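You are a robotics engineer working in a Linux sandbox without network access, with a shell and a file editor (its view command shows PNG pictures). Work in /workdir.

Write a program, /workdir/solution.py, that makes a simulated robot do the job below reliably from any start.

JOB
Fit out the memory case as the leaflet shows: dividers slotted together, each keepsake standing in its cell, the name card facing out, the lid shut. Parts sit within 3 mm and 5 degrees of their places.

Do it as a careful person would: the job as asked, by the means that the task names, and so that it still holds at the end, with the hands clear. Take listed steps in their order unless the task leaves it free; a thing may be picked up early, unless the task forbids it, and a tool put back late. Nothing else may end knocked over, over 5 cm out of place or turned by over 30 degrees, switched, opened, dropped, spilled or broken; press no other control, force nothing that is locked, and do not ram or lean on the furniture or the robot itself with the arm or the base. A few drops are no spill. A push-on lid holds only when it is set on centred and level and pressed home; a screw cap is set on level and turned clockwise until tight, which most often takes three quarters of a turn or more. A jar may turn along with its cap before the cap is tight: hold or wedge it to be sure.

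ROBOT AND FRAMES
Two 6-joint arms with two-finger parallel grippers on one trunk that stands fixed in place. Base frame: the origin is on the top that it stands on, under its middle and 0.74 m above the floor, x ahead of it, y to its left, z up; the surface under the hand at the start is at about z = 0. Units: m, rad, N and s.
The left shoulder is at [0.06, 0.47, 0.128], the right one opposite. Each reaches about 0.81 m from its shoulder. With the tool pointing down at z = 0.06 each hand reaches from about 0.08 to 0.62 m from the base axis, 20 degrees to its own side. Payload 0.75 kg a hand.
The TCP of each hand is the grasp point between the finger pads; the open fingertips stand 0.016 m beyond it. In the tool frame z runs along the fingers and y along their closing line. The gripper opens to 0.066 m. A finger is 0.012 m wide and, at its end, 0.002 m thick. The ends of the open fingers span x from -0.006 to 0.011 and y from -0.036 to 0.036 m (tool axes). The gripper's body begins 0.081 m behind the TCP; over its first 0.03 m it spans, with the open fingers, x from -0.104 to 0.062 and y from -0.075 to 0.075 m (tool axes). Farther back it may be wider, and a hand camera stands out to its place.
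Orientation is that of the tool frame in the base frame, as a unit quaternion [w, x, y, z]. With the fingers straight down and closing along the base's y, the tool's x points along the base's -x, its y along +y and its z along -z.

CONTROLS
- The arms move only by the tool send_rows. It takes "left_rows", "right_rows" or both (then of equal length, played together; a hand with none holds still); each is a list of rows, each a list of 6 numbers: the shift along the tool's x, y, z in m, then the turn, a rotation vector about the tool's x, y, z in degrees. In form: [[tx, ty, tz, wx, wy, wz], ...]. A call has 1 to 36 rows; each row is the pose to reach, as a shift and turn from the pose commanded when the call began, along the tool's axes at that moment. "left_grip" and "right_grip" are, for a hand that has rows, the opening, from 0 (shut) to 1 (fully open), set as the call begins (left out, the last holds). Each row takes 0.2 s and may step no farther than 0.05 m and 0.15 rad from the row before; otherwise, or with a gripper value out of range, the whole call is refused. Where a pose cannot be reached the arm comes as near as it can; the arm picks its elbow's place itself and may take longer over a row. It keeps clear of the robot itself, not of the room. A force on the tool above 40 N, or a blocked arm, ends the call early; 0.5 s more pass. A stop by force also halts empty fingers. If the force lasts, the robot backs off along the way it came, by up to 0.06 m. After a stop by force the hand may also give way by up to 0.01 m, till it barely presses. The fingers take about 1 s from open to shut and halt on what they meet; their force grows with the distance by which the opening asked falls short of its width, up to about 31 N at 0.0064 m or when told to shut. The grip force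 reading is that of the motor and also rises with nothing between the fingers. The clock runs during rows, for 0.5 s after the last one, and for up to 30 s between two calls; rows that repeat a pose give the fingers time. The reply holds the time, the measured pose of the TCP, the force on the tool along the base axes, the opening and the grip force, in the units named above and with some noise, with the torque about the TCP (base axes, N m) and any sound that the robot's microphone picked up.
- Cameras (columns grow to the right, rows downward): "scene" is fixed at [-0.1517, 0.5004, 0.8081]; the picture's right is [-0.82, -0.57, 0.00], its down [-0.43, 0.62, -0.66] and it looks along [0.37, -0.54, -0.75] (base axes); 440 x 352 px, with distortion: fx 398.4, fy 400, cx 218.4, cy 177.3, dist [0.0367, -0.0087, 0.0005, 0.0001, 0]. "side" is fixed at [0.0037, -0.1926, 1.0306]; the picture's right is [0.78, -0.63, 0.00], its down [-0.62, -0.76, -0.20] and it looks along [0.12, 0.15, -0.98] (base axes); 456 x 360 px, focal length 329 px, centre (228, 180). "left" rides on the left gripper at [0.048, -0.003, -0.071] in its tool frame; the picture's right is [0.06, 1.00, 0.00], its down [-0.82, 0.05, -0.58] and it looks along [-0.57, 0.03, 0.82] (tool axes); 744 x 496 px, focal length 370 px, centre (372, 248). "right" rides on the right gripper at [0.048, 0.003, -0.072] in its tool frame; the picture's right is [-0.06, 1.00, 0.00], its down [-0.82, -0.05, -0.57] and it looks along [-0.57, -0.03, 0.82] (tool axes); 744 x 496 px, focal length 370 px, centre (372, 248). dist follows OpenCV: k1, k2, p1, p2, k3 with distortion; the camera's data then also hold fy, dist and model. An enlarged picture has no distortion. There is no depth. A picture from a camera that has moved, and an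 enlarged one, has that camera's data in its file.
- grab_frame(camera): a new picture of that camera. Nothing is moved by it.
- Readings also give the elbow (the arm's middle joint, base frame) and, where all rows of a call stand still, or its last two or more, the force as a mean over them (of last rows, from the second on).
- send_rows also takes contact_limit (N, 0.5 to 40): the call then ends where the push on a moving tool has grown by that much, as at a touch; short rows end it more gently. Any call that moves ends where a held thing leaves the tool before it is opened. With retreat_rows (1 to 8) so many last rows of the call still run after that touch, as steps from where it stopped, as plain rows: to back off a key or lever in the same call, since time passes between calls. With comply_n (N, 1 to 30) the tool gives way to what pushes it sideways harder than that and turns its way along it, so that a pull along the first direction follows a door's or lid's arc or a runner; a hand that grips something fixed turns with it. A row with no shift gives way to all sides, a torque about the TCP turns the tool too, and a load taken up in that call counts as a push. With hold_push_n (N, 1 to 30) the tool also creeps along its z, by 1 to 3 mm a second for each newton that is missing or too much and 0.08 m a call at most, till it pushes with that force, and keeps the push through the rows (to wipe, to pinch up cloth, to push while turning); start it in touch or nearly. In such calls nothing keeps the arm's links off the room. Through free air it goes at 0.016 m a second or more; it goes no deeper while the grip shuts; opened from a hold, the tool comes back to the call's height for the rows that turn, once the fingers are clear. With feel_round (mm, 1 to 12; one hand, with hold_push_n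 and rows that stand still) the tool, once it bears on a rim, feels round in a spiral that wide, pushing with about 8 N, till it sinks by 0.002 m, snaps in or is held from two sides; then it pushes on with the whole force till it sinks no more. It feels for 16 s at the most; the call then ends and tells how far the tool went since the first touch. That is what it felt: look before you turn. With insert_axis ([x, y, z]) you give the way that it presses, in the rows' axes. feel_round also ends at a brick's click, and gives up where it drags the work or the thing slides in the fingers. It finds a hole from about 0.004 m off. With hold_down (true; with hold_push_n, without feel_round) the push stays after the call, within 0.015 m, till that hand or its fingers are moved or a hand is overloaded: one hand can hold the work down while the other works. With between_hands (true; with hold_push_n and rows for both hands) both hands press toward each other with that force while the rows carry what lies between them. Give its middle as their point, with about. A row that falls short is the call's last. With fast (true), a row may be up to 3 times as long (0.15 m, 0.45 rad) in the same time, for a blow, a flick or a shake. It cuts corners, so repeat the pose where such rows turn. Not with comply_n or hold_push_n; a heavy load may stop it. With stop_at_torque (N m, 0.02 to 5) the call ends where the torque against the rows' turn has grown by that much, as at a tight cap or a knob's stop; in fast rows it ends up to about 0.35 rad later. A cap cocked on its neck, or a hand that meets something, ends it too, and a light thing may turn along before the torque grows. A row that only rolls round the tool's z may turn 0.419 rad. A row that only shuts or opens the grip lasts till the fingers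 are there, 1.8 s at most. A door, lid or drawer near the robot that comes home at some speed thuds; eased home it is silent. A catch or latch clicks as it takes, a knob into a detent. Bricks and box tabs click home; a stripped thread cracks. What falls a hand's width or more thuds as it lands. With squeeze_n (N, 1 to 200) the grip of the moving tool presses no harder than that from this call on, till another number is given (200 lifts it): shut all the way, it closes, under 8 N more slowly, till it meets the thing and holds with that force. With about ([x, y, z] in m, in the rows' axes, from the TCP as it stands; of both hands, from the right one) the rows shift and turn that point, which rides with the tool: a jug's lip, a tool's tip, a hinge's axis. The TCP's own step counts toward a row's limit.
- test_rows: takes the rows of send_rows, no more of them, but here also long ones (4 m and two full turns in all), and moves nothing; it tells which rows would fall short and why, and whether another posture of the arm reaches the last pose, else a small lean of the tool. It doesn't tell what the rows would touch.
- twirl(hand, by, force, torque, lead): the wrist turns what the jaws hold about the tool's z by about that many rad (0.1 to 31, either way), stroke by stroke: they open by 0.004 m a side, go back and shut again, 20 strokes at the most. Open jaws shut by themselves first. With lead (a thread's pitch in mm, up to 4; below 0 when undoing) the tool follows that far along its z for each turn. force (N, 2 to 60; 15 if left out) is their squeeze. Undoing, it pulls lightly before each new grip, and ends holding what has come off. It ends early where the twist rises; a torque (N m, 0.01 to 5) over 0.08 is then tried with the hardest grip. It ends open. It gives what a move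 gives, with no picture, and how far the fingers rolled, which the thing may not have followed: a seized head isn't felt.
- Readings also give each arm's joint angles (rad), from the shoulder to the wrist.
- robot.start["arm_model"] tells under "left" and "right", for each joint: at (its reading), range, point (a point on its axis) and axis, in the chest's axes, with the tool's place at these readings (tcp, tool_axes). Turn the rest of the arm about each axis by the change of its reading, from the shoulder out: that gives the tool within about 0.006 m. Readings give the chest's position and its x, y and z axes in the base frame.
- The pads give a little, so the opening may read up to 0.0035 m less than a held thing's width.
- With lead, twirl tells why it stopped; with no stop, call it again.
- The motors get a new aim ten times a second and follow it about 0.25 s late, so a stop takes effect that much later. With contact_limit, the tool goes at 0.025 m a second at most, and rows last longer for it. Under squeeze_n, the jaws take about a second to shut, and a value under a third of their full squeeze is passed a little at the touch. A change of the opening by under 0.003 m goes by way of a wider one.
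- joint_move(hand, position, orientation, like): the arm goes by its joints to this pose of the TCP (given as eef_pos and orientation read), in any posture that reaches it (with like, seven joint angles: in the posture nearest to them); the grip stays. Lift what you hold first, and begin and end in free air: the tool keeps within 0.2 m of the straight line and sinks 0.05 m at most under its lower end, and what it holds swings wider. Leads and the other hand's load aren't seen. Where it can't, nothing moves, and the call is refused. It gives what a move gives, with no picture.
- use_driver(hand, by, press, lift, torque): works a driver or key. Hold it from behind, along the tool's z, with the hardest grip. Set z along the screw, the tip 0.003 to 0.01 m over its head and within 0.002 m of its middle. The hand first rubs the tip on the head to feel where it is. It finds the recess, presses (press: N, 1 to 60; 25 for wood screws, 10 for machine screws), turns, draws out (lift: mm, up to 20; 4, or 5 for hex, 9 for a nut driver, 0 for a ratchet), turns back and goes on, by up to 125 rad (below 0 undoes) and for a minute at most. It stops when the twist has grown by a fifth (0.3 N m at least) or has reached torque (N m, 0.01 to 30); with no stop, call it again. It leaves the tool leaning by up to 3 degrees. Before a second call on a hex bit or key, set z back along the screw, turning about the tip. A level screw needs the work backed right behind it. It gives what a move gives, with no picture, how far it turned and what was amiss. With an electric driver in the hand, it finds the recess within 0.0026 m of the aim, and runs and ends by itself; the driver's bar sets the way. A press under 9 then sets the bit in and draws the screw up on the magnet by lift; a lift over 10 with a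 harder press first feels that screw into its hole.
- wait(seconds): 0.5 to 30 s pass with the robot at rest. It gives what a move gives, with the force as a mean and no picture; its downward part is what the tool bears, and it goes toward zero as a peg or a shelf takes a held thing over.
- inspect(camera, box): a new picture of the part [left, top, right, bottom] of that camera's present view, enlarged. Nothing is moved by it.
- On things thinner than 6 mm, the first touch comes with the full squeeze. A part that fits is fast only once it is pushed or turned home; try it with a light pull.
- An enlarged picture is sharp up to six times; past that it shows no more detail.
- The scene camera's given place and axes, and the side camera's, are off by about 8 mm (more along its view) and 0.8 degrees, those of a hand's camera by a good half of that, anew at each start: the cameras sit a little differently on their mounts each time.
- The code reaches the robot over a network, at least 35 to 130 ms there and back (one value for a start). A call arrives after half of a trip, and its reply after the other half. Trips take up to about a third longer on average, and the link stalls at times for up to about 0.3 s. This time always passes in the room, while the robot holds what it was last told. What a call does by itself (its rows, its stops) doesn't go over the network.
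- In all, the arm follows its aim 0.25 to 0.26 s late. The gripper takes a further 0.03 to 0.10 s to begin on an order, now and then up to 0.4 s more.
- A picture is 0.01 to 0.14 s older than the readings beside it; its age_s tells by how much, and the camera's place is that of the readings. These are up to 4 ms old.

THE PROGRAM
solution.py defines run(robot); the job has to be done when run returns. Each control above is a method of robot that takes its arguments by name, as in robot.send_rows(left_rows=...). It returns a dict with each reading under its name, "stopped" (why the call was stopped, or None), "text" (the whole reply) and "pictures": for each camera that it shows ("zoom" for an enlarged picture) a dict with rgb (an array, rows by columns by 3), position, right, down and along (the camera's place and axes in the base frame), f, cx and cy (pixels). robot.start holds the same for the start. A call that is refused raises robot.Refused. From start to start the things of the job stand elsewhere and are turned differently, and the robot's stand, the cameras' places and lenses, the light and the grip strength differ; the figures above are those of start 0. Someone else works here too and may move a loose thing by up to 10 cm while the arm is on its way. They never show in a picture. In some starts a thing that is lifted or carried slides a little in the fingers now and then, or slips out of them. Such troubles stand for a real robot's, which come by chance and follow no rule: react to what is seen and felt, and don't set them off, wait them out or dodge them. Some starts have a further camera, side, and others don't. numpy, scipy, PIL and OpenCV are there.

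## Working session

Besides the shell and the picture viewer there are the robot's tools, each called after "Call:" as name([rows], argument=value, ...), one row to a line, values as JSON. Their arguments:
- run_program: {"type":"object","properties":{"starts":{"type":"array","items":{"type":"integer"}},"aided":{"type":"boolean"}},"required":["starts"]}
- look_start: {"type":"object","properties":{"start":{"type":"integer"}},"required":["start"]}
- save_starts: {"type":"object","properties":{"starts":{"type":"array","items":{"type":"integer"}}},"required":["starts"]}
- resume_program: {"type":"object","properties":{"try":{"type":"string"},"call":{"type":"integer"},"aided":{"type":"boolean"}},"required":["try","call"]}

Start 0 reads:
time: 0.0
left_eef_pos: [0.3311, 0.1228, 0.2714]
left_orientation: [-0.008, 0.003, 1.0, 0.01]
left_ft_force: [0.5, 0.0, -0.8]
left_ft_torque: [0.01, -0.02, 0.0]
left_opening: 0.066
left_grasp_force: 0.1
left_joint angles: [0.908, 0.34, 0.0, 0.96, 0.002, 1.866, 0.902]
left_elbow: [0.156, 0.347, 0.3909]
right_eef_pos: [0.3188, -0.1501, 0.2239]
right_orientation: [-0.007, -0.003, 1.0, -0.009]
right_ft_force: [0.3, -1.0, 0.0]
right_ft_torque: [0.01, -0.04, -0.01]
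right_opening: 0.066
right_grasp_force: 0.2
right_joint angles: [0.89, 0.194, 0.0, 1.333, 0.0, 1.635, 0.883]
right_elbow: [0.133, -0.3801, 0.4111]
chest position: [0.0002, 0.0001, 0.128]
chest axes: [[1.0, 0.0, 0.0], [0.0, 1.0, 0.0], [0.0, 0.0, 1.0]]
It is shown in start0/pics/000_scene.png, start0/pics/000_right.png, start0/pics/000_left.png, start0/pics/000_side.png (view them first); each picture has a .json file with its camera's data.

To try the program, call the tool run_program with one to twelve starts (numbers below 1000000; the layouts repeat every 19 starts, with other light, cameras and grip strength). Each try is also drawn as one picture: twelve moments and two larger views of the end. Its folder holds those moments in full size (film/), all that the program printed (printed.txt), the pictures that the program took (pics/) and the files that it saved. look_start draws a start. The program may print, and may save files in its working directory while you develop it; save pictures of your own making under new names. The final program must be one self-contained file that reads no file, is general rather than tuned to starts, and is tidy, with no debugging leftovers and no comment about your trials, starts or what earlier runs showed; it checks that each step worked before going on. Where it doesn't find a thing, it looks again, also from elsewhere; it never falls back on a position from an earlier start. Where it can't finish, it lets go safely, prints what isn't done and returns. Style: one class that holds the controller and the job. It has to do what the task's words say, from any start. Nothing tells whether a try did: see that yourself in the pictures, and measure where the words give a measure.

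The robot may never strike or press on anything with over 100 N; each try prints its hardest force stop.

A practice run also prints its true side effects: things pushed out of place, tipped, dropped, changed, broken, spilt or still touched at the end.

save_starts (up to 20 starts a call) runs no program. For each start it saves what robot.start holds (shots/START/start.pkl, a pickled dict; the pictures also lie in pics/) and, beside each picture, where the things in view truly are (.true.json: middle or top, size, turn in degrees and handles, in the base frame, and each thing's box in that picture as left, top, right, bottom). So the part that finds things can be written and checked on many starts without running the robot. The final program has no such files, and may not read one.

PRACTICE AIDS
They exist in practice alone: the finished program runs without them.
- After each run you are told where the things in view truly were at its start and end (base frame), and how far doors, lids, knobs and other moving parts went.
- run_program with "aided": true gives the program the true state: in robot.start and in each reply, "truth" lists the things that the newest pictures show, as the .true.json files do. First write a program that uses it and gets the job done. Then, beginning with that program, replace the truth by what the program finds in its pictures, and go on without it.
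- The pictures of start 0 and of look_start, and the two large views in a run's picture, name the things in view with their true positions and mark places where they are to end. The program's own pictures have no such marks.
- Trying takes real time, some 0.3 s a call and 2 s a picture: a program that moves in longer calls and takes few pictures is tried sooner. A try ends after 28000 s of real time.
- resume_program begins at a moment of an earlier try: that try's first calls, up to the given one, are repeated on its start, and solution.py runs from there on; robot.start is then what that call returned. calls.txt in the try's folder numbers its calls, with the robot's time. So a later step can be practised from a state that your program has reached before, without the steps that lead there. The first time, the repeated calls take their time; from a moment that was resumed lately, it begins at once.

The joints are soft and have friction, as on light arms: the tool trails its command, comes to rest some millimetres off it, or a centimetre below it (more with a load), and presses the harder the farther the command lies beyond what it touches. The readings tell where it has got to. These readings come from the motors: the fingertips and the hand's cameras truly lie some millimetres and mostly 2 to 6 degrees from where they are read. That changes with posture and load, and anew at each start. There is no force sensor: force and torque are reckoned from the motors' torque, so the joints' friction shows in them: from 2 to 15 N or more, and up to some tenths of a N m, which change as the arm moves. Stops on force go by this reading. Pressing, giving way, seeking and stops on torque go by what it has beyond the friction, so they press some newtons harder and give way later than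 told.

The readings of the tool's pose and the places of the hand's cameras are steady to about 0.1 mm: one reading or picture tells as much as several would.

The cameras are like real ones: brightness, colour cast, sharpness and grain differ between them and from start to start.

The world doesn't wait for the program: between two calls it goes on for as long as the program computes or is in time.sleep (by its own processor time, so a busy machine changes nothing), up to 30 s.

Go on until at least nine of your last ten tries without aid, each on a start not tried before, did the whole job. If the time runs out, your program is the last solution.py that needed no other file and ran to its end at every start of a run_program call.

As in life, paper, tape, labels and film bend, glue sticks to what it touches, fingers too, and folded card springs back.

```bash
cd /workdir; ls -laR . | head -50; cat start0/pics/*.json; nproc; free -g; python3 -c "import cv2, scipy, numpy; print(cv2.__version__, scipy.__version__, numpy.__version__)"; python3 --version; pip list 2>/dev/null
```

```text
.:
total 16
drwxr-xr-x  4 agent agent 4096 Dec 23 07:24 .
drwxr-xr-x 22 root  root  4096 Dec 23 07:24 ..
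drwxr-xr-x  2 agent agent 4096 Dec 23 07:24 pics
drwxr-xr-x  3 agent agent 4096 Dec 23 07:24 start0

./pics:
total 8
drwxr-xr-x 2 agent agent 4096 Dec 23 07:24 .
drwxr-xr-x 4 agent agent 4096 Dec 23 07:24 ..

./start0:
total 12
drwxr-xr-x 3 agent agent 4096 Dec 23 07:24 .
drwxr-xr-x 4 agent agent 4096 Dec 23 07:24 ..
drwxr-xr-x 2 agent agent 4096 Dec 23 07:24 pics

./start0/pics:
total 1432
drwxr-xr-x 2 agent agent   4096 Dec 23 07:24 .
drwxr-xr-x 3 agent agent   4096 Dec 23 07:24 ..
-rw-r--r-- 1 agent agent    195 Jan  1  1970 000_left.json
-rw-r--r-- 1 agent agent 424746 Jan  1  1970 000_left.png
-rw-r--r-- 1 agent agent    198 Jan  1  1970 000_right.json
-rw-r--r-- 1 agent agent 444692 Jan  1  1970 000_right.png
-rw-r--r-- 1 agent agent    277 Jan  1  1970 000_scene.json
-rw-r--r-- 1 agent agent 272267 Jan  1  1970 000_scene.png
-rw-r--r-- 1 agent agent    199 Jan  1  1970 000_side.json
-rw-r--r-- 1 agent agent 291274 Jan  1  1970 000_side.png
{"position": [0.2837, 0.1185, 0.3441], "right": [-0.055, 0.9983, 0.0203], "down": [0.825, 0.034, 0.5642], "along": [0.5625, 0.0478, -0.8254], "f": 369.7, "cx": 372.0, "cy": 248.0, "age_s": 0.035}{"position": [0.2723, -0.1455, 0.2956], "right": [0.0536, 0.9984, -0.0166], "down": [0.8245, -0.0349, 0.5649], "along": [0.5634, -0.044, -0.825], "f": 369.7, "cx": 372.0, "cy": 248.0, "age_s": 0.05}{"position": [-0.1517, 0.5004, 0.8081], "right": [-0.8234, -0.5674, 0.0], "down": [-0.4279, 0.621, -0.6567], "along": [0.3726, -0.5407, -0.7542], "f": 398.4, "cx": 218.4, "cy": 177.3, "fy": 400.0, "dist": [0.0367, -0.0087, 0.0005, 0.0001, 0], "model": "radial", "age_s": 0.065}{"position": [0.0037, -0.1926, 1.0306], "right": [0.7752, -0.6317, 0.0], "down": [-0.6193, -0.7601, -0.1969], "along": [0.1244, 0.1527, -0.9804], "f": 329.4, "cx": 228.0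, "cy": 180.0, "age_s": 0.049}2
               total        used        free      shared  buff/cache   available
Mem:               3           0           3           0           0           3
Swap:              0           0           0
4.12.0 1.16.1 2.3.5
Python 3.13.15
```

View /workdir/start0/pics/000_scene.png

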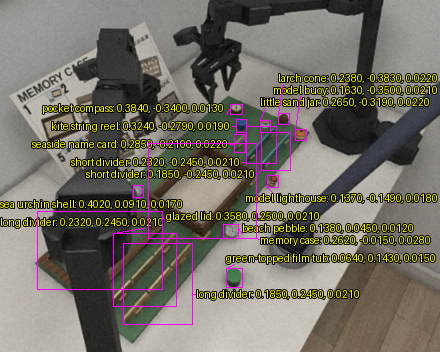

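View /workdir/start0/pics/000_right.png

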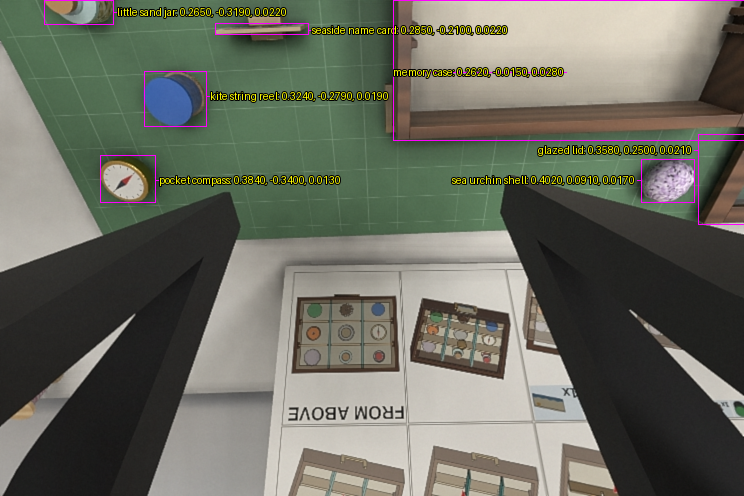

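View /workdir/start0/pics/000_left.png

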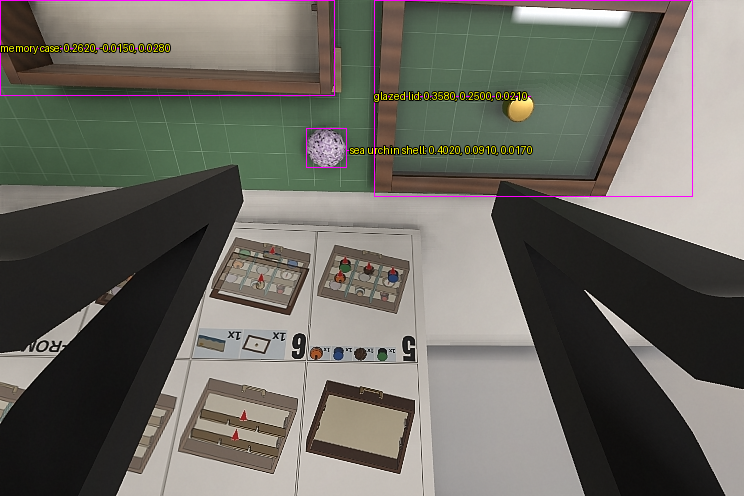

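View /workdir/start0/pics/000_side.png

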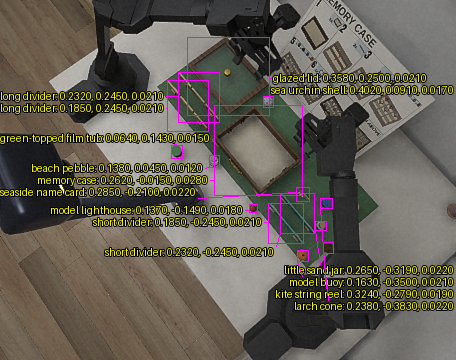

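Call:
save_starts(starts=[0,1,2,3,4,5,6,7,8,9,10,11,12,13,14,15,16,17,18])

```text
shots/0: start.pkl, pics/000_scene.true.json, pics/000_right.true.json, pics/000_left.true.json, pics/000_side.true.json
shots/1: start.pkl, pics/000_scene.true.json, pics/000_right.true.json, pics/000_left.true.json, pics/000_side.true.json
shots/2: start.pkl, pics/000_scene.true.json, pics/000_right.true.json, pics/000_left.true.json, pics/000_side.true.json
shots/3: start.pkl, pics/000_scene.true.json, pics/000_right.true.json, pics/000_left.true.json, pics/000_side.true.json
shots/4: start.pkl, pics/000_scene.true.json, pics/000_right.true.json, pics/000_left.true.json, pics/000_side.true.json
shots/5: start.pkl, pics/000_scene.true.json, pics/000_right.true.json, pics/000_left.true.json, pics/000_side.true.json
shots/6: start.pkl, pics/000_scene.true.json, pics/000_right.true.json, pics/000_left.true.json, pics/000_side.true.json
shots/7: start.pkl, pics/000_scene.true.json, pics/000_right.true.json, pics/000_left.true.json, pics/000_side.true.json
shots/8: start.pkl, pics/000_scene.true.json, pics/000_right.true.json, pics/000_left.true.json, pics/000_side.true.json
shots/9: start.pkl, pics/000_scene.true.json, pics/000_right.true.json, pics/000_left.true.json, pics/000_side.true.json
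shots/10: start.pkl, pics/000_scene.true.json, pics/000_right.true.json, pics/000_left.true.json, pics/000_side.true.json
shots/11: start.pkl, pics/000_scene.true.json, pics/000_right.true.json, pics/000_left.true.json, pics/000_side.true.json
shots/12: start.pkl, pics/000_scene.true.json, pics/000_right.true.json, pics/000_left.true.json, pics/000_side.true.json
shots/13: start.pkl, pics/000_scene.true.json, pics/000_right.true.json, pics/000_left.true.json, pics/000_side.true.json
shots/14: start.pkl, pics/000_scene.true.json, pics/000_right.true.json, pics/000_left.true.json, pics/000_side.true.json
shots/15: start.pkl, pics/000_scene.true.json, pics/000_right.true.json, pics/000_left.true.json, pics/000_side.true.json
shots/16: start.pkl, pics/000_scene.true.json, pics/000_right.true.json, pics/000_left.true.json, pics/000_side.true.json
shots/17: start.pkl, pics/000_scene.true.json, pics/000_right.true.json, pics/000_left.true.json, pics/000_side.true.json
shots/18: start.pkl, pics/000_scene.true.json, pics/000_right.true.json, pics/000_left.true.json, pics/000_side.true.json
```

```bash
cd /workdir; ls shots/0 shots/0/pics; cat shots/0/pics/000_scene.true.json; echo; python3 -c "
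import pickle
d=pickle.load(open('shots/0/start.pkl','rb'))
for k,v in d.items():
    if k!='pictures': print(k, ':', v)
for k,v in d['pictures'].items():
    print(k,{a:(b if a!='rgb' else b.shape) for a,b in v.items()})
"
```

```text
shots/0:
pics
start.pkl

shots/0/pics:
000_left.json
000_left.png
000_left.true.json
000_right.json
000_right.png
000_right.true.json
000_scene.json
000_scene.png
000_scene.true.json
000_side.json
000_side.png
000_side.true.json
{"time_s": 0.0, "things": [{"name": "long divider", "centre": [0.185, 0.245, 0.021], "size": [0.211, 0.004, 0.03], "yaw": -90.0, "tilt": 0, "foot_top_z": [0.006, 0.036], "box": [123, 243, 192, 324]}, {"name": "short divider", "centre": [0.185, -0.245, 0.021], "size": [0.151, 0.004, 0.03], "yaw": -90.0, "tilt": 0, "foot_top_z": [0.006, 0.036], "box": [261, 132, 290, 170]}, {"name": "long divider", "centre": [0.232, 0.245, 0.021], "size": [0.211, 0.004, 0.03], "yaw": -90.0, "tilt": 0, "foot_top_z": [0.006, 0.036], "box": [113, 233, 176, 306]}, {"name": "short divider", "centre": [0.232, -0.245, 0.021], "size": [0.151, 0.004, 0.03], "yaw": -90.0, "tilt": 0, "foot_top_z": [0.006, 0.036], "box": [246, 126, 276, 163]}, {"name": "model lighthouse", "centre": [0.137, -0.149, 0.018], "size": [0.025, 0.025, 0.031], "yaw": 13.0, "tilt": 16, "foot_top_z": [-0.001, 0.037], "box": [267, 175, 278, 187]}, {"name": "little sand jar", "centre": [0.265, -0.319, 0.022], "size": [0.027, 0.027, 0.031], "yaw": 72.0, "tilt": 0, "foot_top_z": [0.006, 0.037], "box": [260, 120, 270, 132]}, {"name": "sea urchin shell", "centre": [0.402, 0.091, 0.017], "size": [0.035, 0.035, 0.022], "yaw": -29.0, "tilt": 0, "foot_top_z": [0.006, 0.028], "box": [133, 185, 143, 197]}, {"name": "pocket compass", "centre": [0.384, -0.34, 0.013], "size": [0.035, 0.035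, 0.014], "yaw": 33.0, "tilt": 0, "foot_top_z": [0.006, 0.02], "box": [230, 104, 242, 114]}, {"name": "beach pebble", "centre": [0.138, 0.045, 0.012], "size": [0.036, 0.036, 0.019], "yaw": 6.0, "tilt": 17, "foot_top_z": [-0.003, 0.027], "box": [223, 224, 238, 238]}, {"name": "model buoy", "centre": [0.163, -0.35, 0.021], "size": [0.031, 0.031, 0.03], "yaw": 86.0, "tilt": 0, "foot_top_z": [0.006, 0.036], "box": [295, 129, 306, 140]}, {"name": "kite string reel", "centre": [0.324, -0.279, 0.019], "size": [0.03, 0.03, 0.026], "yaw": 2.0, "tilt": 0, "foot_top_z": [0.006, 0.032], "box": [236, 119, 246, 132]}, {"name": "larch cone", "centre": [0.238, -0.383, 0.022], "size": [0.03, 0.03, 0.031], "yaw": -100.0, "tilt": 0, "foot_top_z": [0.006, 0.037], "box": [278, 113, 289, 124]}, {"name": "green-topped film tub", "centre": [0.064, 0.143, 0.015], "size": [0.033, 0.033, 0.029], "yaw": -105.0, "tilt": 0, "foot_top_z": [0.0, 0.029], "box": [226, 268, 242, 287]}, {"name": "glazed lid", "centre": [0.358, 0.25, 0.021], "size": [0.228, 0.168, 0.03], "yaw": -90.0, "tilt": 0, "foot_top_z": [0.006, 0.037], "box": [37, 211, 162, 289]}, {"name": "seaside name card", "centre": [0.285, -0.21, 0.022], "size": [0.05, 0.002, 0.032], "yaw": -90.0, "tilt": 0, "foot_top_z": [0.006, 0.038], "box": [234, 134, 245, 152]}, {"name": "memory case", "centre": [0.262, -0.015, 0.028], "size": [0.228, 0.174, 0.044], "yaw": -90.0, "tilt": 0, "foot_top_z": [0.006, 0.05], "box": [148, 143, 256, 238]}]}
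stopped : None
text : time: 0.0
left_eef_pos: [0.3311, 0.1228, 0.2714]
left_orientation: [-0.008, 0.003, 1.0, 0.01]
left_ft_force: [0.5, 0.0, -0.8]
left_ft_torque: [0.01, -0.02, 0.0]
left_opening: 0.066
left_grasp_force: 0.1
left_joint angles: [0.908, 0.34, 0.0, 0.96, 0.002, 1.866, 0.902]
left_elbow: [0.156, 0.347, 0.3909]
right_eef_pos: [0.3188, -0.1501, 0.2239]
right_orientation: [-0.007, -0.003, 1.0, -0.009]
right_ft_force: [0.3, -1.0, 0.0]
right_ft_torque: [0.01, -0.04, -0.01]
right_opening: 0.066
right_grasp_force: 0.2
right_joint angles: [0.89, 0.194, 0.0, 1.333, 0.0, 1.635, 0.883]
right_elbow: [0.133, -0.3801, 0.4111]
chest position: [0.0002, 0.0001, 0.128]
chest axes: [[1.0, 0.0, 0.0], [0.0, 1.0, 0.0], [0.0, 0.0, 1.0]]
time : 0.0
left_eef_pos : [0.3311, 0.1228, 0.2714]
left_orientation : [-0.008, 0.003, 1.0, 0.01]
left_ft_force : [0.5, 0.0, -0.8]
left_ft_torque : [0.01, -0.02, 0.0]
left_opening : 0.066
left_grasp_force : 0.1
left_joint angles : [0.908, 0.34, 0.0, 0.96, 0.002, 1.866, 0.902]
left_elbow : [0.156, 0.347, 0.3909]
right_eef_pos : [0.3188, -0.1501, 0.2239]
right_orientation : [-0.007, -0.003, 1.0, -0.009]
right_ft_force : [0.3, -1.0, 0.0]
right_ft_torque : [0.01, -0.04, -0.01]
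right_opening : 0.066
right_grasp_force : 0.2
right_joint angles : [0.89, 0.194, 0.0, 1.333, 0.0, 1.635, 0.883]
right_elbow : [0.133, -0.3801, 0.4111]
chest position : [0.0002, 0.0001, 0.128]
chest axes : [[1.0, 0.0, 0.0], [0.0, 1.0, 0.0], [0.0, 0.0, 1.0]]
arm_model : {'left': {'at': [0.90757, 0.34069, 0.0, 0.95941, 0.00105, 1.86593, 0.90199], 'range': [[-3.05433, 3.05433], [-1.81514, 1.22173], [0.0, 0.0], [0.03491, 3.10669], [-3.05433, 3.05433], [-1.8326, 2.19911], [-3.05433, 3.05433]], 'point': [[0.06, 0.47, -0.048], [0.06, 0.47, 0.0], [0.06, 0.47, 0.0], [0.1563, 0.3468, 0.2629], [0.2749, 0.1949, 0.3164], [0.3343, 0.119, 0.3431], [0.3326, 0.121, 0.2384]], 'axis': [[0.0, 0.0, -1.0], [0.788, 0.6157, 0.0], [0.0, 0.0, 0.0], [0.788, 0.6157, 0.0], [-0.5933, 0.7593, -0.2675], [0.7881, 0.6155, -0.0009], [0.0157, -0.0186, 0.9997]], 'slides': [False, False, False, False, False, False, False], 'tcp': [0.3312, 0.1227, 0.1435], 'tool_axes': [[-0.9999, 0.0049, 0.015], [0.0052, 0.9998, 0.0185], [-0.0149, 0.0186, -0.9997]]}, 'right': {'at': [0.89029, 0.19391, 0.0, 1.33396, 0.00087, 1.63607, 0.88366], 'range': [[-3.05433, 3.05433], [-1.81514, 1.22173], [0.0, 0.0], [0.03491, 3.10669], [-3.05433, 3.05433], [-1.8326, 2.19911], [-3.05433, 3.05433]], 'point': [[0.06, -0.47, -0.048], [0.06, -0.47, 0.0], [0.06, -0.47, 0.0], [0.1331, -0.3796, 0.2829], [0.2589, -0.2243, 0.2915], [0.3217, -0.1467, 0.2958], [0.3202, -0.1484, 0.1911]], 'axis': [[0.0, 0.0, 1.0], [-0.7773, 0.6291, 0.0], [0.0, 0.0, 0.0], [-0.7773, 0.6291, 0.0], [0.6286, 0.7766, 0.0429], [-0.7773, 0.6291, 0.0008], [-0.0146, -0.0168, -0.9998]], 'slides': [False, False, False, False, False, False, False], 'tcp': [0.3189, -0.15, 0.0961], 'tool_axes': [[-0.9999, -0.0058, 0.0139], [-0.0061, 0.9998, -0.0167], [-0.0138, -0.0168, -0.9998]]}}
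scene {'position': array([-0.1517,  0.5004,  0.8081]), 'right': array([-0.8234, -0.5674,  0.    ]), 'down': array([-0.4279,  0.621 , -0.6567]), 'along': array([ 0.3726, -0.5407, -0.7542]), 'f': 398.4, 'cx': 218.4, 'cy': 177.3, 'fy': 400.0, 'dist': array([ 0.0367, -0.0087,  0.0005,  0.0001,  0.    ]), 'model': 'radial', 'age_s': 0.065, 'rgb': (352, 440, 3)}
right {'position': array([ 0.2723, -0.1455,  0.2956]), 'right': array([ 0.0536,  0.9984, -0.0166]), 'down': array([ 0.8245, -0.0349,  0.5649]), 'along': array([ 0.5634, -0.044 , -0.825 ]), 'f': 369.7, 'cx': 372.0, 'cy': 248.0, 'age_s': 0.05, 'rgb': (496, 744, 3)}
left {'position': array([0.2837, 0.1185, 0.3441]), 'right': array([-0.055 ,  0.9983,  0.0203]), 'down': array([0.825 , 0.034 , 0.5642]), 'along': array([ 0.5625,  0.0478, -0.8254]), 'f': 369.7, 'cx': 372.0, 'cy': 248.0, 'age_s': 0.035, 'rgb': (496, 744, 3)}
side {'position': array([ 0.0037, -0.1926,  1.0306]), 'right': array([ 0.7752, -0.6317,  0.    ]), 'down': array([-0.6193, -0.7601, -0.1969]), 'along': array([ 0.1244,  0.1527, -0.9804]), 'f': 329.4, 'cx': 228.0, 'cy': 180.0, 'age_s': 0.049, 'rgb': (360, 456, 3)}
```

```bash
cd /workdir; mkdir -p tmp; cat > tmp/list.py <<'E'
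import json,glob,pickle
for s in range(19):
    T={}
    for f in sorted(glob.glob(f'shots/{s}/pics/*.true.json')):
        for t in json.load(open(f))['things']:
            T[(t['name'],tuple(t['centre']))]=t
    d=pickle.load(open(f'shots/{s}/start.pkl','rb'))
    print('==',s,d['left_eef_pos'],d['right_eef_pos'],d['chest position'],list(d['pictures']), d['arm_model']['left']['point'][0],d['arm_model']['right']['point'][0])
    if s<5:
      for k,t in sorted(T.items()):
        print('  ',t['name'],t['centre'],t['size'],t['yaw'],t['tilt'])
    else:
      print('  ', '; '.join(f"{t['name'].split()[-1][:5]} {t['centre'][0]*1000:.0f},{t['centre'][1]*1000:.0f}"+(f" y{t['yaw']:.0f}" if t['name'].split()[-1] in('divider','lid','case','card') else '')+(f" T{t['tilt']}" if t['tilt'] else '') for k,t in sorted(T.items())))
E
python3 tmp/list.py
python3 -c "
import cv2,numpy as np
ims=[cv2.resize(cv2.imread(f'shots/{s}/pics/000_side.png'),(456,360)) for s in range(12)]
cv2.imwrite('tmp/sides.png',np.vstack([np.hstack(ims[i*4:i*4+4]) for i in range(3)]))
ims=[cv2.resize(cv2.imread(f'shots/{s}/pics/000_scene.png'),(456,360)) for s in range(12)]
cv2.imwrite('tmp/scenes.png',np.vstack([np.hstack(ims[i*4:i*4+4]) for i in range(3)]))
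"
```

```text
== 0 [0.3311, 0.1228, 0.2714] [0.3188, -0.1501, 0.2239] [0.0002, 0.0001, 0.128] ['scene', 'right', 'left', 'side'] [0.06, 0.47, -0.048] [0.06, -0.47, -0.048]
   beach pebble [0.138, 0.045, 0.012] [0.036, 0.036, 0.019] 6.0 17
   glazed lid [0.358, 0.25, 0.021] [0.228, 0.168, 0.03] -90.0 0
   green-topped film tub [0.064, 0.143, 0.015] [0.033, 0.033, 0.029] -105.0 0
   kite string reel [0.324, -0.279, 0.019] [0.03, 0.03, 0.026] 2.0 0
   larch cone [0.238, -0.383, 0.022] [0.03, 0.03, 0.031] -100.0 0
   little sand jar [0.265, -0.319, 0.022] [0.027, 0.027, 0.031] 72.0 0
   long divider [0.185, 0.245, 0.021] [0.211, 0.004, 0.03] -90.0 0
   long divider [0.232, 0.245, 0.021] [0.211, 0.004, 0.03] -90.0 0
   memory case [0.262, -0.015, 0.028] [0.228, 0.174, 0.044] -90.0 0
   model buoy [0.163, -0.35, 0.021] [0.031, 0.031, 0.03] 86.0 0
   model lighthouse [0.137, -0.149, 0.018] [0.025, 0.025, 0.031] 13.0 16
   pocket compass [0.384, -0.34, 0.013] [0.035, 0.035, 0.014] 33.0 0
   sea urchin shell [0.402, 0.091, 0.017] [0.035, 0.035, 0.022] -29.0 0
   seaside name card [0.285, -0.21, 0.022] [0.05, 0.002, 0.032] -90.0 0
   short divider [0.185, -0.245, 0.021] [0.151, 0.004, 0.03] -90.0 0
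   short divider [0.232, -0.245, 0.021] [0.151, 0.004, 0.03] -90.0 0
== 1 [0.349, 0.0503, 0.222] [0.3213, -0.267, 0.2517] [-0.0001, -0.0001, 0.1281] ['scene', 'right', 'left', 'side'] [0.06, 0.47, -0.048] [0.06, -0.47, -0.048]
   beach pebble [0.412, -0.056, 0.016] [0.036, 0.036, 0.019] -110.0 0
   glazed lid [0.358, 0.25, 0.021] [0.228, 0.168, 0.03] -90.0 0
   green-topped film tub [0.09, 0.063, 0.015] [0.033, 0.033, 0.029] -133.0 0
   kite string reel [0.341, -0.245, 0.019] [0.03, 0.03, 0.026] 14.0 0
   larch cone [0.421, -0.342, 0.022] [0.03, 0.03, 0.031] -21.0 0
   little sand jar [0.045, -0.159, 0.016] [0.027, 0.027, 0.031] 151.0 0
   long divider [0.185, 0.245, 0.021] [0.211, 0.004, 0.03] -90.0 0
   long divider [0.232, 0.245, 0.021] [0.211, 0.004, 0.03] -90.0 0
   memory case [0.262, -0.015, 0.028] [0.228, 0.174, 0.044] -90.0 0
   model buoy [0.448, -0.247, 0.021] [0.031, 0.031, 0.03] -68.0 0
   model lighthouse [0.287, -0.309, 0.022] [0.025, 0.025, 0.031] -104.0 0
   pocket compass [0.439, -0.18, 0.013] [0.035, 0.035, 0.014] -63.0 0
   sea urchin shell [0.339, -0.173, 0.017] [0.035, 0.035, 0.022] 20.0 0
   seaside name card [0.285, -0.21, 0.022] [0.05, 0.002, 0.032] -90.0 0
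   short divider [0.185, -0.245, 0.021] [0.151, 0.004, 0.03] -90.0 0
   short divider [0.232, -0.245, 0.021] [0.151, 0.004, 0.03] -90.0 0
== 2 [0.3317, 0.1197, 0.224] [0.3153, -0.1573, 0.2241] [-0.0001, -0.0002, 0.128] ['scene', 'right', 'left', 'side'] [0.06, 0.47, -0.048] [0.06, -0.47, -0.048]
   beach pebble [0.162, 0.005, 0.01] [0.036, 0.036, 0.019] -119.0 0
   glazed lid [0.408, 0.25, 0.021] [0.228, 0.168, 0.03] -90.0 0
   green-topped film tub [0.485, -0.084, 0.021] [0.033, 0.033, 0.029] -43.0 0
   kite string reel [0.318, -0.343, 0.019] [0.03, 0.03, 0.026] -117.0 0
   larch cone [0.499, 0.075, 0.022] [0.03, 0.03, 0.031] -73.0 0
   little sand jar [0.597, -0.3, 0.016] [0.027, 0.027, 0.031] 28.0 0
   long divider [0.235, 0.245, 0.021] [0.211, 0.004, 0.03] -90.0 0
   long divider [0.282, 0.245, 0.021] [0.211, 0.004, 0.03] -90.0 0
   memory case [0.312, -0.015, 0.028] [0.228, 0.174, 0.044] -90.0 0
   model buoy [0.346, -0.286, 0.021] [0.031, 0.031, 0.03] 89.0 0
   model lighthouse [0.191, -0.27, 0.019] [0.025, 0.025, 0.031] 134.0 23
   pocket compass [0.43, -0.246, 0.013] [0.035, 0.035, 0.014] -149.0 0
   sea urchin shell [0.434, 0.089, 0.017] [0.035, 0.035, 0.022] 77.0 0
   seaside name card [0.335, -0.21, 0.022] [0.05, 0.002, 0.032] -90.0 0
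   short divider [0.235, -0.245, 0.021] [0.151, 0.004, 0.03] -90.0 0
   short divider [0.282, -0.245, 0.021] [0.151, 0.004, 0.03] -90.0 0
== 3 [0.3479, 0.057, 0.2225] [0.2953, -0.1939, 0.2542] [-0.0, -0.0001, 0.1281] ['scene', 'right', 'left', 'side'] [0.06, 0.47, -0.048] [0.06, -0.47, -0.048]
   beach pebble [0.159, -0.119, 0.01] [0.036, 0.036, 0.019] 55.0 0
   glazed lid [0.408, 0.2, 0.021] [0.228, 0.168, 0.03] -90.0 0
   green-topped film tub [0.439, -0.03, 0.021] [0.033, 0.033, 0.029] -161.0 0
   kite string reel [0.435, -0.153, 0.019] [0.03, 0.03, 0.026] -119.0 0
   larch cone [0.541, -0.356, 0.016] [0.03, 0.03, 0.031] -167.0 0
   little sand jar [0.456, -0.427, 0.022] [0.027, 0.027, 0.031] 152.0 0
   long divider [0.235, 0.195, 0.021] [0.211, 0.004, 0.03] -90.0 0
   long divider [0.282, 0.195, 0.021] [0.211, 0.004, 0.03] -90.0 0
   memory case [0.312, -0.065, 0.028] [0.228, 0.174, 0.044] -90.0 0
   model buoy [0.462, -0.362, 0.021] [0.031, 0.031, 0.03] 21.0 0
   model lighthouse [0.341, -0.319, 0.022] [0.025, 0.025, 0.031] 112.0 0
   pocket compass [0.36, -0.446, 0.011] [0.035, 0.035, 0.014] -102.0 17
   sea urchin shell [0.462, 0.03, 0.017] [0.035, 0.035, 0.022] 170.0 0
   seaside name card [0.335, -0.26, 0.022] [0.05, 0.002, 0.032] -90.0 0
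   short divider [0.235, -0.295, 0.021] [0.151, 0.004, 0.03] -90.0 0
   short divider [0.282, -0.295, 0.021] [0.151, 0.004, 0.03] -90.0 0
== 4 [0.3364, 0.1048, 0.2231] [0.3148, -0.158, 0.2246] [-0.0002, -0.0, 0.1282] ['scene', 'right', 'left', 'side'] [0.06, 0.47, -0.048] [0.06, -0.47, -0.048]
   beach pebble [0.429, -0.11, 0.016] [0.036, 0.036, 0.019] 12.0 0
   glazed lid [0.358, 0.25, 0.021] [0.228, 0.168, 0.03] -90.0 0
   green-topped film tub [0.112, 0.123, 0.015] [0.033, 0.033, 0.029] -64.0 0
   kite string reel [0.101, -0.157, 0.013] [0.03, 0.03, 0.026] 154.0 0
   larch cone [0.335, -0.387, 0.022] [0.03, 0.03, 0.031] 111.0 0
   little sand jar [0.406, -0.045, 0.022] [0.027, 0.027, 0.031] -112.0 0
   long divider [0.185, 0.245, 0.021] [0.211, 0.004, 0.03] -90.0 0
   long divider [0.232, 0.245, 0.021] [0.211, 0.004, 0.03] -90.0 0
   memory case [0.262, -0.015, 0.028] [0.228, 0.174, 0.044] -90.0 0
   model buoy [0.334, -0.229, 0.021] [0.031, 0.031, 0.03] -129.0 0
   model lighthouse [0.32, -0.162, 0.022] [0.025, 0.025, 0.031] 38.0 0
   pocket compass [0.464, -0.289, 0.01] [0.035, 0.035, 0.014] -77.0 12
   sea urchin shell [0.112, -0.017, 0.011] [0.035, 0.035, 0.022] -4.0 0
   seaside name card [0.285, -0.21, 0.022] [0.05, 0.002, 0.032] -90.0 0
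   short divider [0.185, -0.245, 0.021] [0.151, 0.004, 0.03] -90.0 0
   short divider [0.232, -0.245, 0.021] [0.151, 0.004, 0.03] -90.0 0
== 5 [0.395, 0.4688, 0.2414] [0.2603, -0.4038, 0.2489] [-0.0, 0.0, 0.1281] ['scene', 'right', 'left', 'side'] [0.06, 0.47, -0.048] [0.06, -0.47, -0.048]
   pebbl 396,-379; lid 358,250 y-90; spool 615,540; tub 284,-305; reel 137,-105 T14; cone 103,-171; jar 436,-74; divid 185,245 y-90; divid 232,245 y-90; buoy 406,-438; light 242,-366; compa 37,-162; shell 322,-178; card 285,-210 y-90; divid 185,-245 y-90; divid 232,-245 y-90
== 6 [0.2864, 0.0252, 0.2225] [0.2845, -0.2097, 0.2794] [0.0, 0.0002, 0.1278] ['scene', 'right', 'left', 'side'] [0.06, 0.47, -0.048] [0.06, -0.47, -0.048]
   pebbl 138,-210 T17; lid 420,329 y-14 T2; tub 342,176; reel 226,-365; cone 505,-355; jar 105,-289; divid 185,245 y-90; divid 232,245 y-90; case 262,-15 y-90; buoy 399,-353; light 458,-87 T29; compa 457,-254 T17; shell 323,-198; card 285,-210 y-90; divid 185,-245 y-90; divid 232,-245 y-90
== 7 [0.3493, 0.0436, 0.2223] [0.4149, -0.3155, 0.2245] [-0.0, 0.0001, 0.1278] ['scene', 'right', 'left', 'side'] [0.06, 0.47, -0.048] [0.06, -0.47, -0.048]
   pebbl 412,-56; lid 358,250 y-90; tub 412,12; reel 534,-283; cone 449,-281; jar 112,-116; divid 185,245 y-90; divid 232,245 y-90; case 262,-15 y-90; buoy 394,-251; light 386,-430; compa 231,-361; shell 449,-218; card 285,-210 y-90; divid 185,-245 y-90; divid 232,-245 y-90
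== 8 [0.3424, 0.0839, 0.223] [0.299, -0.1876, 0.2597] [0.0, 0.0, 0.128] ['scene', 'right', 'left', 'side'] [0.06, 0.47, -0.048] [0.06, -0.47, -0.048]
   pebbl 119,53; lid 358,250 y-90; tub 438,-38; reel 410,-246; cone 406,-373; jar 503,-320; divid 185,245 y-90; divid 232,245 y-90; case 262,-15 y-90; buoy 391,-186; light 142,-292 T27; compa 275,-354; shell 388,70; card 285,-210 y-90; divid 185,-245 y-90; divid 232,-245 y-90
== 9 [0.3261, 0.1371, 0.2663] [0.318, -0.153, 0.2248] [0.0, -0.0, 0.128] ['scene', 'right', 'left', 'side'] [0.06, 0.47, -0.048] [0.06, -0.47, -0.048]
   pebbl 408,-278; lid 370,348 y96; tub 116,96; reel 417,-30; cone 102,-32; jar 426,-360; divid 185,245 y-90; divid 232,245 y-90; case 262,-15 y-90; buoy 357,-171; light 109,-157; compa 252,-388; shell 436,85; card 285,-210 y-90; divid 185,-245 y-90; divid 232,-245 y-90
== 10 [0.276, 0.0842, 0.2776] [0.3577, -0.2152, 0.2249] [-0.0002, 0.0, 0.128] ['scene', 'right', 'left', 'side'] [0.06, 0.47, -0.048] [0.06, -0.47, -0.048]
   pebbl 442,-79; lid 369,298 y82; tub 397,30; reel 514,-317; cone 65,-165; jar 343,-290; divid 185,245 y-90; divid 232,245 y-90; case 262,-15 y-90; buoy 138,-251 T22; light 432,-151; compa 444,-215; shell 412,80; card 285,-210 y-90; divid 185,-245 y-90; divid 232,-245 y-90
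== 11 [0.2851, 0.0436, 0.2704] [0.3676, -0.3426, 0.2917] [0.0001, -0.0, 0.128] ['scene', 'right', 'left', 'side'] [0.06, 0.47, -0.048] [0.06, -0.47, -0.048]
   pebbl 462,-106; lid 408,200 y-90; tub 443,-180; reel 164,-178; cone 174,-119; jar 309,-451 T19; divid 235,195 y-90; divid 282,195 y-90; case 312,-65 y-90; buoy 439,-327; light 188,-299 T17; compa 232,-493; shell 491,21; card 335,-260 y-90; divid 235,-295 y-90; divid 282,-295 y-90
== 12 [0.3472, 0.0608, 0.222] [0.3399, -0.2423, 0.2253] [-0.0001, 0.0, 0.128] ['scene', 'right', 'left', 'side'] [0.06, 0.47, -0.048] [0.06, -0.47, -0.048]
   pebbl 335,-224; lid 345,308 y92; tub 408,-192; reel 506,-298; cone 140,-244 T34; jar 398,-286; divid 185,245 y-90; divid 232,245 y-90; case 262,-15 y-90; buoy 306,-313; light 245,-358; compa 345,-383; shell 120,35; card 285,-210 y-90; divid 185,-245 y-90; divid 232,-245 y-90
== 13 [0.3442, 0.0771, 0.2231] [0.3491, -0.2279, 0.2248] [-0.0001, 0.0, 0.1279] ['scene', 'right', 'left', 'side'] [0.06, 0.47, -0.048] [0.06, -0.47, -0.048]
   pebbl 411,-295; lid 358,250 y-90; tub 109,-12; reel 523,-246; cone 394,-400 T36; jar 410,-52; divid 185,245 y-90; divid 232,245 y-90; case 262,-15 y-90; buoy 403,-216; light 100,-155; compa 60,-254; shell 401,-115; card 285,-210 y-90; divid 185,-245 y-90; divid 232,-245 y-90
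== 14 [0.3361, 0.1067, 0.2235] [0.318, -0.1527, 0.2534] [-0.0001, 0.0001, 0.128] ['scene', 'right', 'left', 'side'] [0.06, 0.47, -0.048] [0.06, -0.47, -0.048]
   pebbl 445,-66; lid 358,250 y-90; tub 412,12; reel 220,-351; cone 381,-239; jar 152,-160; divid 185,245 y-90; divid 232,245 y-90; case 262,-15 y-90; buoy 401,-311; light 140,-246 T20; compa 280,-273; shell 412,80; card 285,-210 y-90; divid 185,-245 y-90; divid 232,-245 y-90
== 15 [0.3346, 0.1123, 0.2618] [0.3134, -0.1614, 0.2243] [-0.0001, 0.0, 0.1281] ['scene', 'right', 'left', 'side'] [0.06, 0.47, -0.048] [0.06, -0.47, -0.048]
   pebbl 412,-56; lid 336,291 y-88; tub 103,95; reel 304,-272; cone 101,-183; jar 139,22 T19; divid 185,245 y-90; divid 232,245 y-90; case 262,-15 y-90; buoy 346,-388; light 520,-257; compa 410,-299; shell 412,80; card 285,-210 y-90; divid 185,-245 y-90; divid 232,-245 y-90
== 16 [0.3948, 0.4709, 0.2023] [0.277, -0.3139, 0.346] [-0.0001, -0.0, 0.128] ['scene', 'right', 'left', 'side'] [0.06, 0.47, -0.048] [0.06, -0.47, -0.048]
   pebbl 438,-70; top 403,686; lid 358,200 y-90; tub 516,-338; reel 361,-338; cone 24,-307; jar 93,-217; divid 185,195 y-90; divid 232,195 y-90; buoy 285,-435; light 315,-263; compa 369,-418; shell 420,1; card 285,-260 y-90; divid 185,-295 y-90; divid 232,-295 y-90
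== 17 [0.3309, 0.1217, 0.2236] [0.3229, -0.1427, 0.2605] [0.0, -0.0001, 0.1281] ['scene', 'right', 'left', 'side'] [0.06, 0.47, -0.048] [0.06, -0.47, -0.048]
   pebbl 433,-272; lid 386,321 y9 T2; tub 31,120; reel 387,-87; cone 414,5; jar -10,-212; divid 185,245 y-90; divid 232,245 y-90; case 262,-15 y-90; buoy 378,-404 T13; light 438,-44; compa 251,-353; shell 381,169; card 285,-210 y-90; divid 185,-245 y-90; divid 232,-245 y-90
== 18 [0.3271, 0.1323, 0.2237] [0.2986, -0.1887, 0.2573] [-0.0001, 0.0001, 0.1282] ['scene', 'right', 'left', 'side'] [0.06, 0.47, -0.048] [0.06, -0.47, -0.048]
   pebbl 335,-265; lid 308,250 y-90; board 250,-10; tub 370,76; reel 415,-380 T13; cone 43,-194; jar 481,-291; divid 135,245 y-90; divid 182,245 y-90; buoy 384,-109; light 89,11 T19; compa 310,-171; shell 359,-52; card 235,-210 y-90; divid 135,-245 y-90; divid 182,-245 y-90
```

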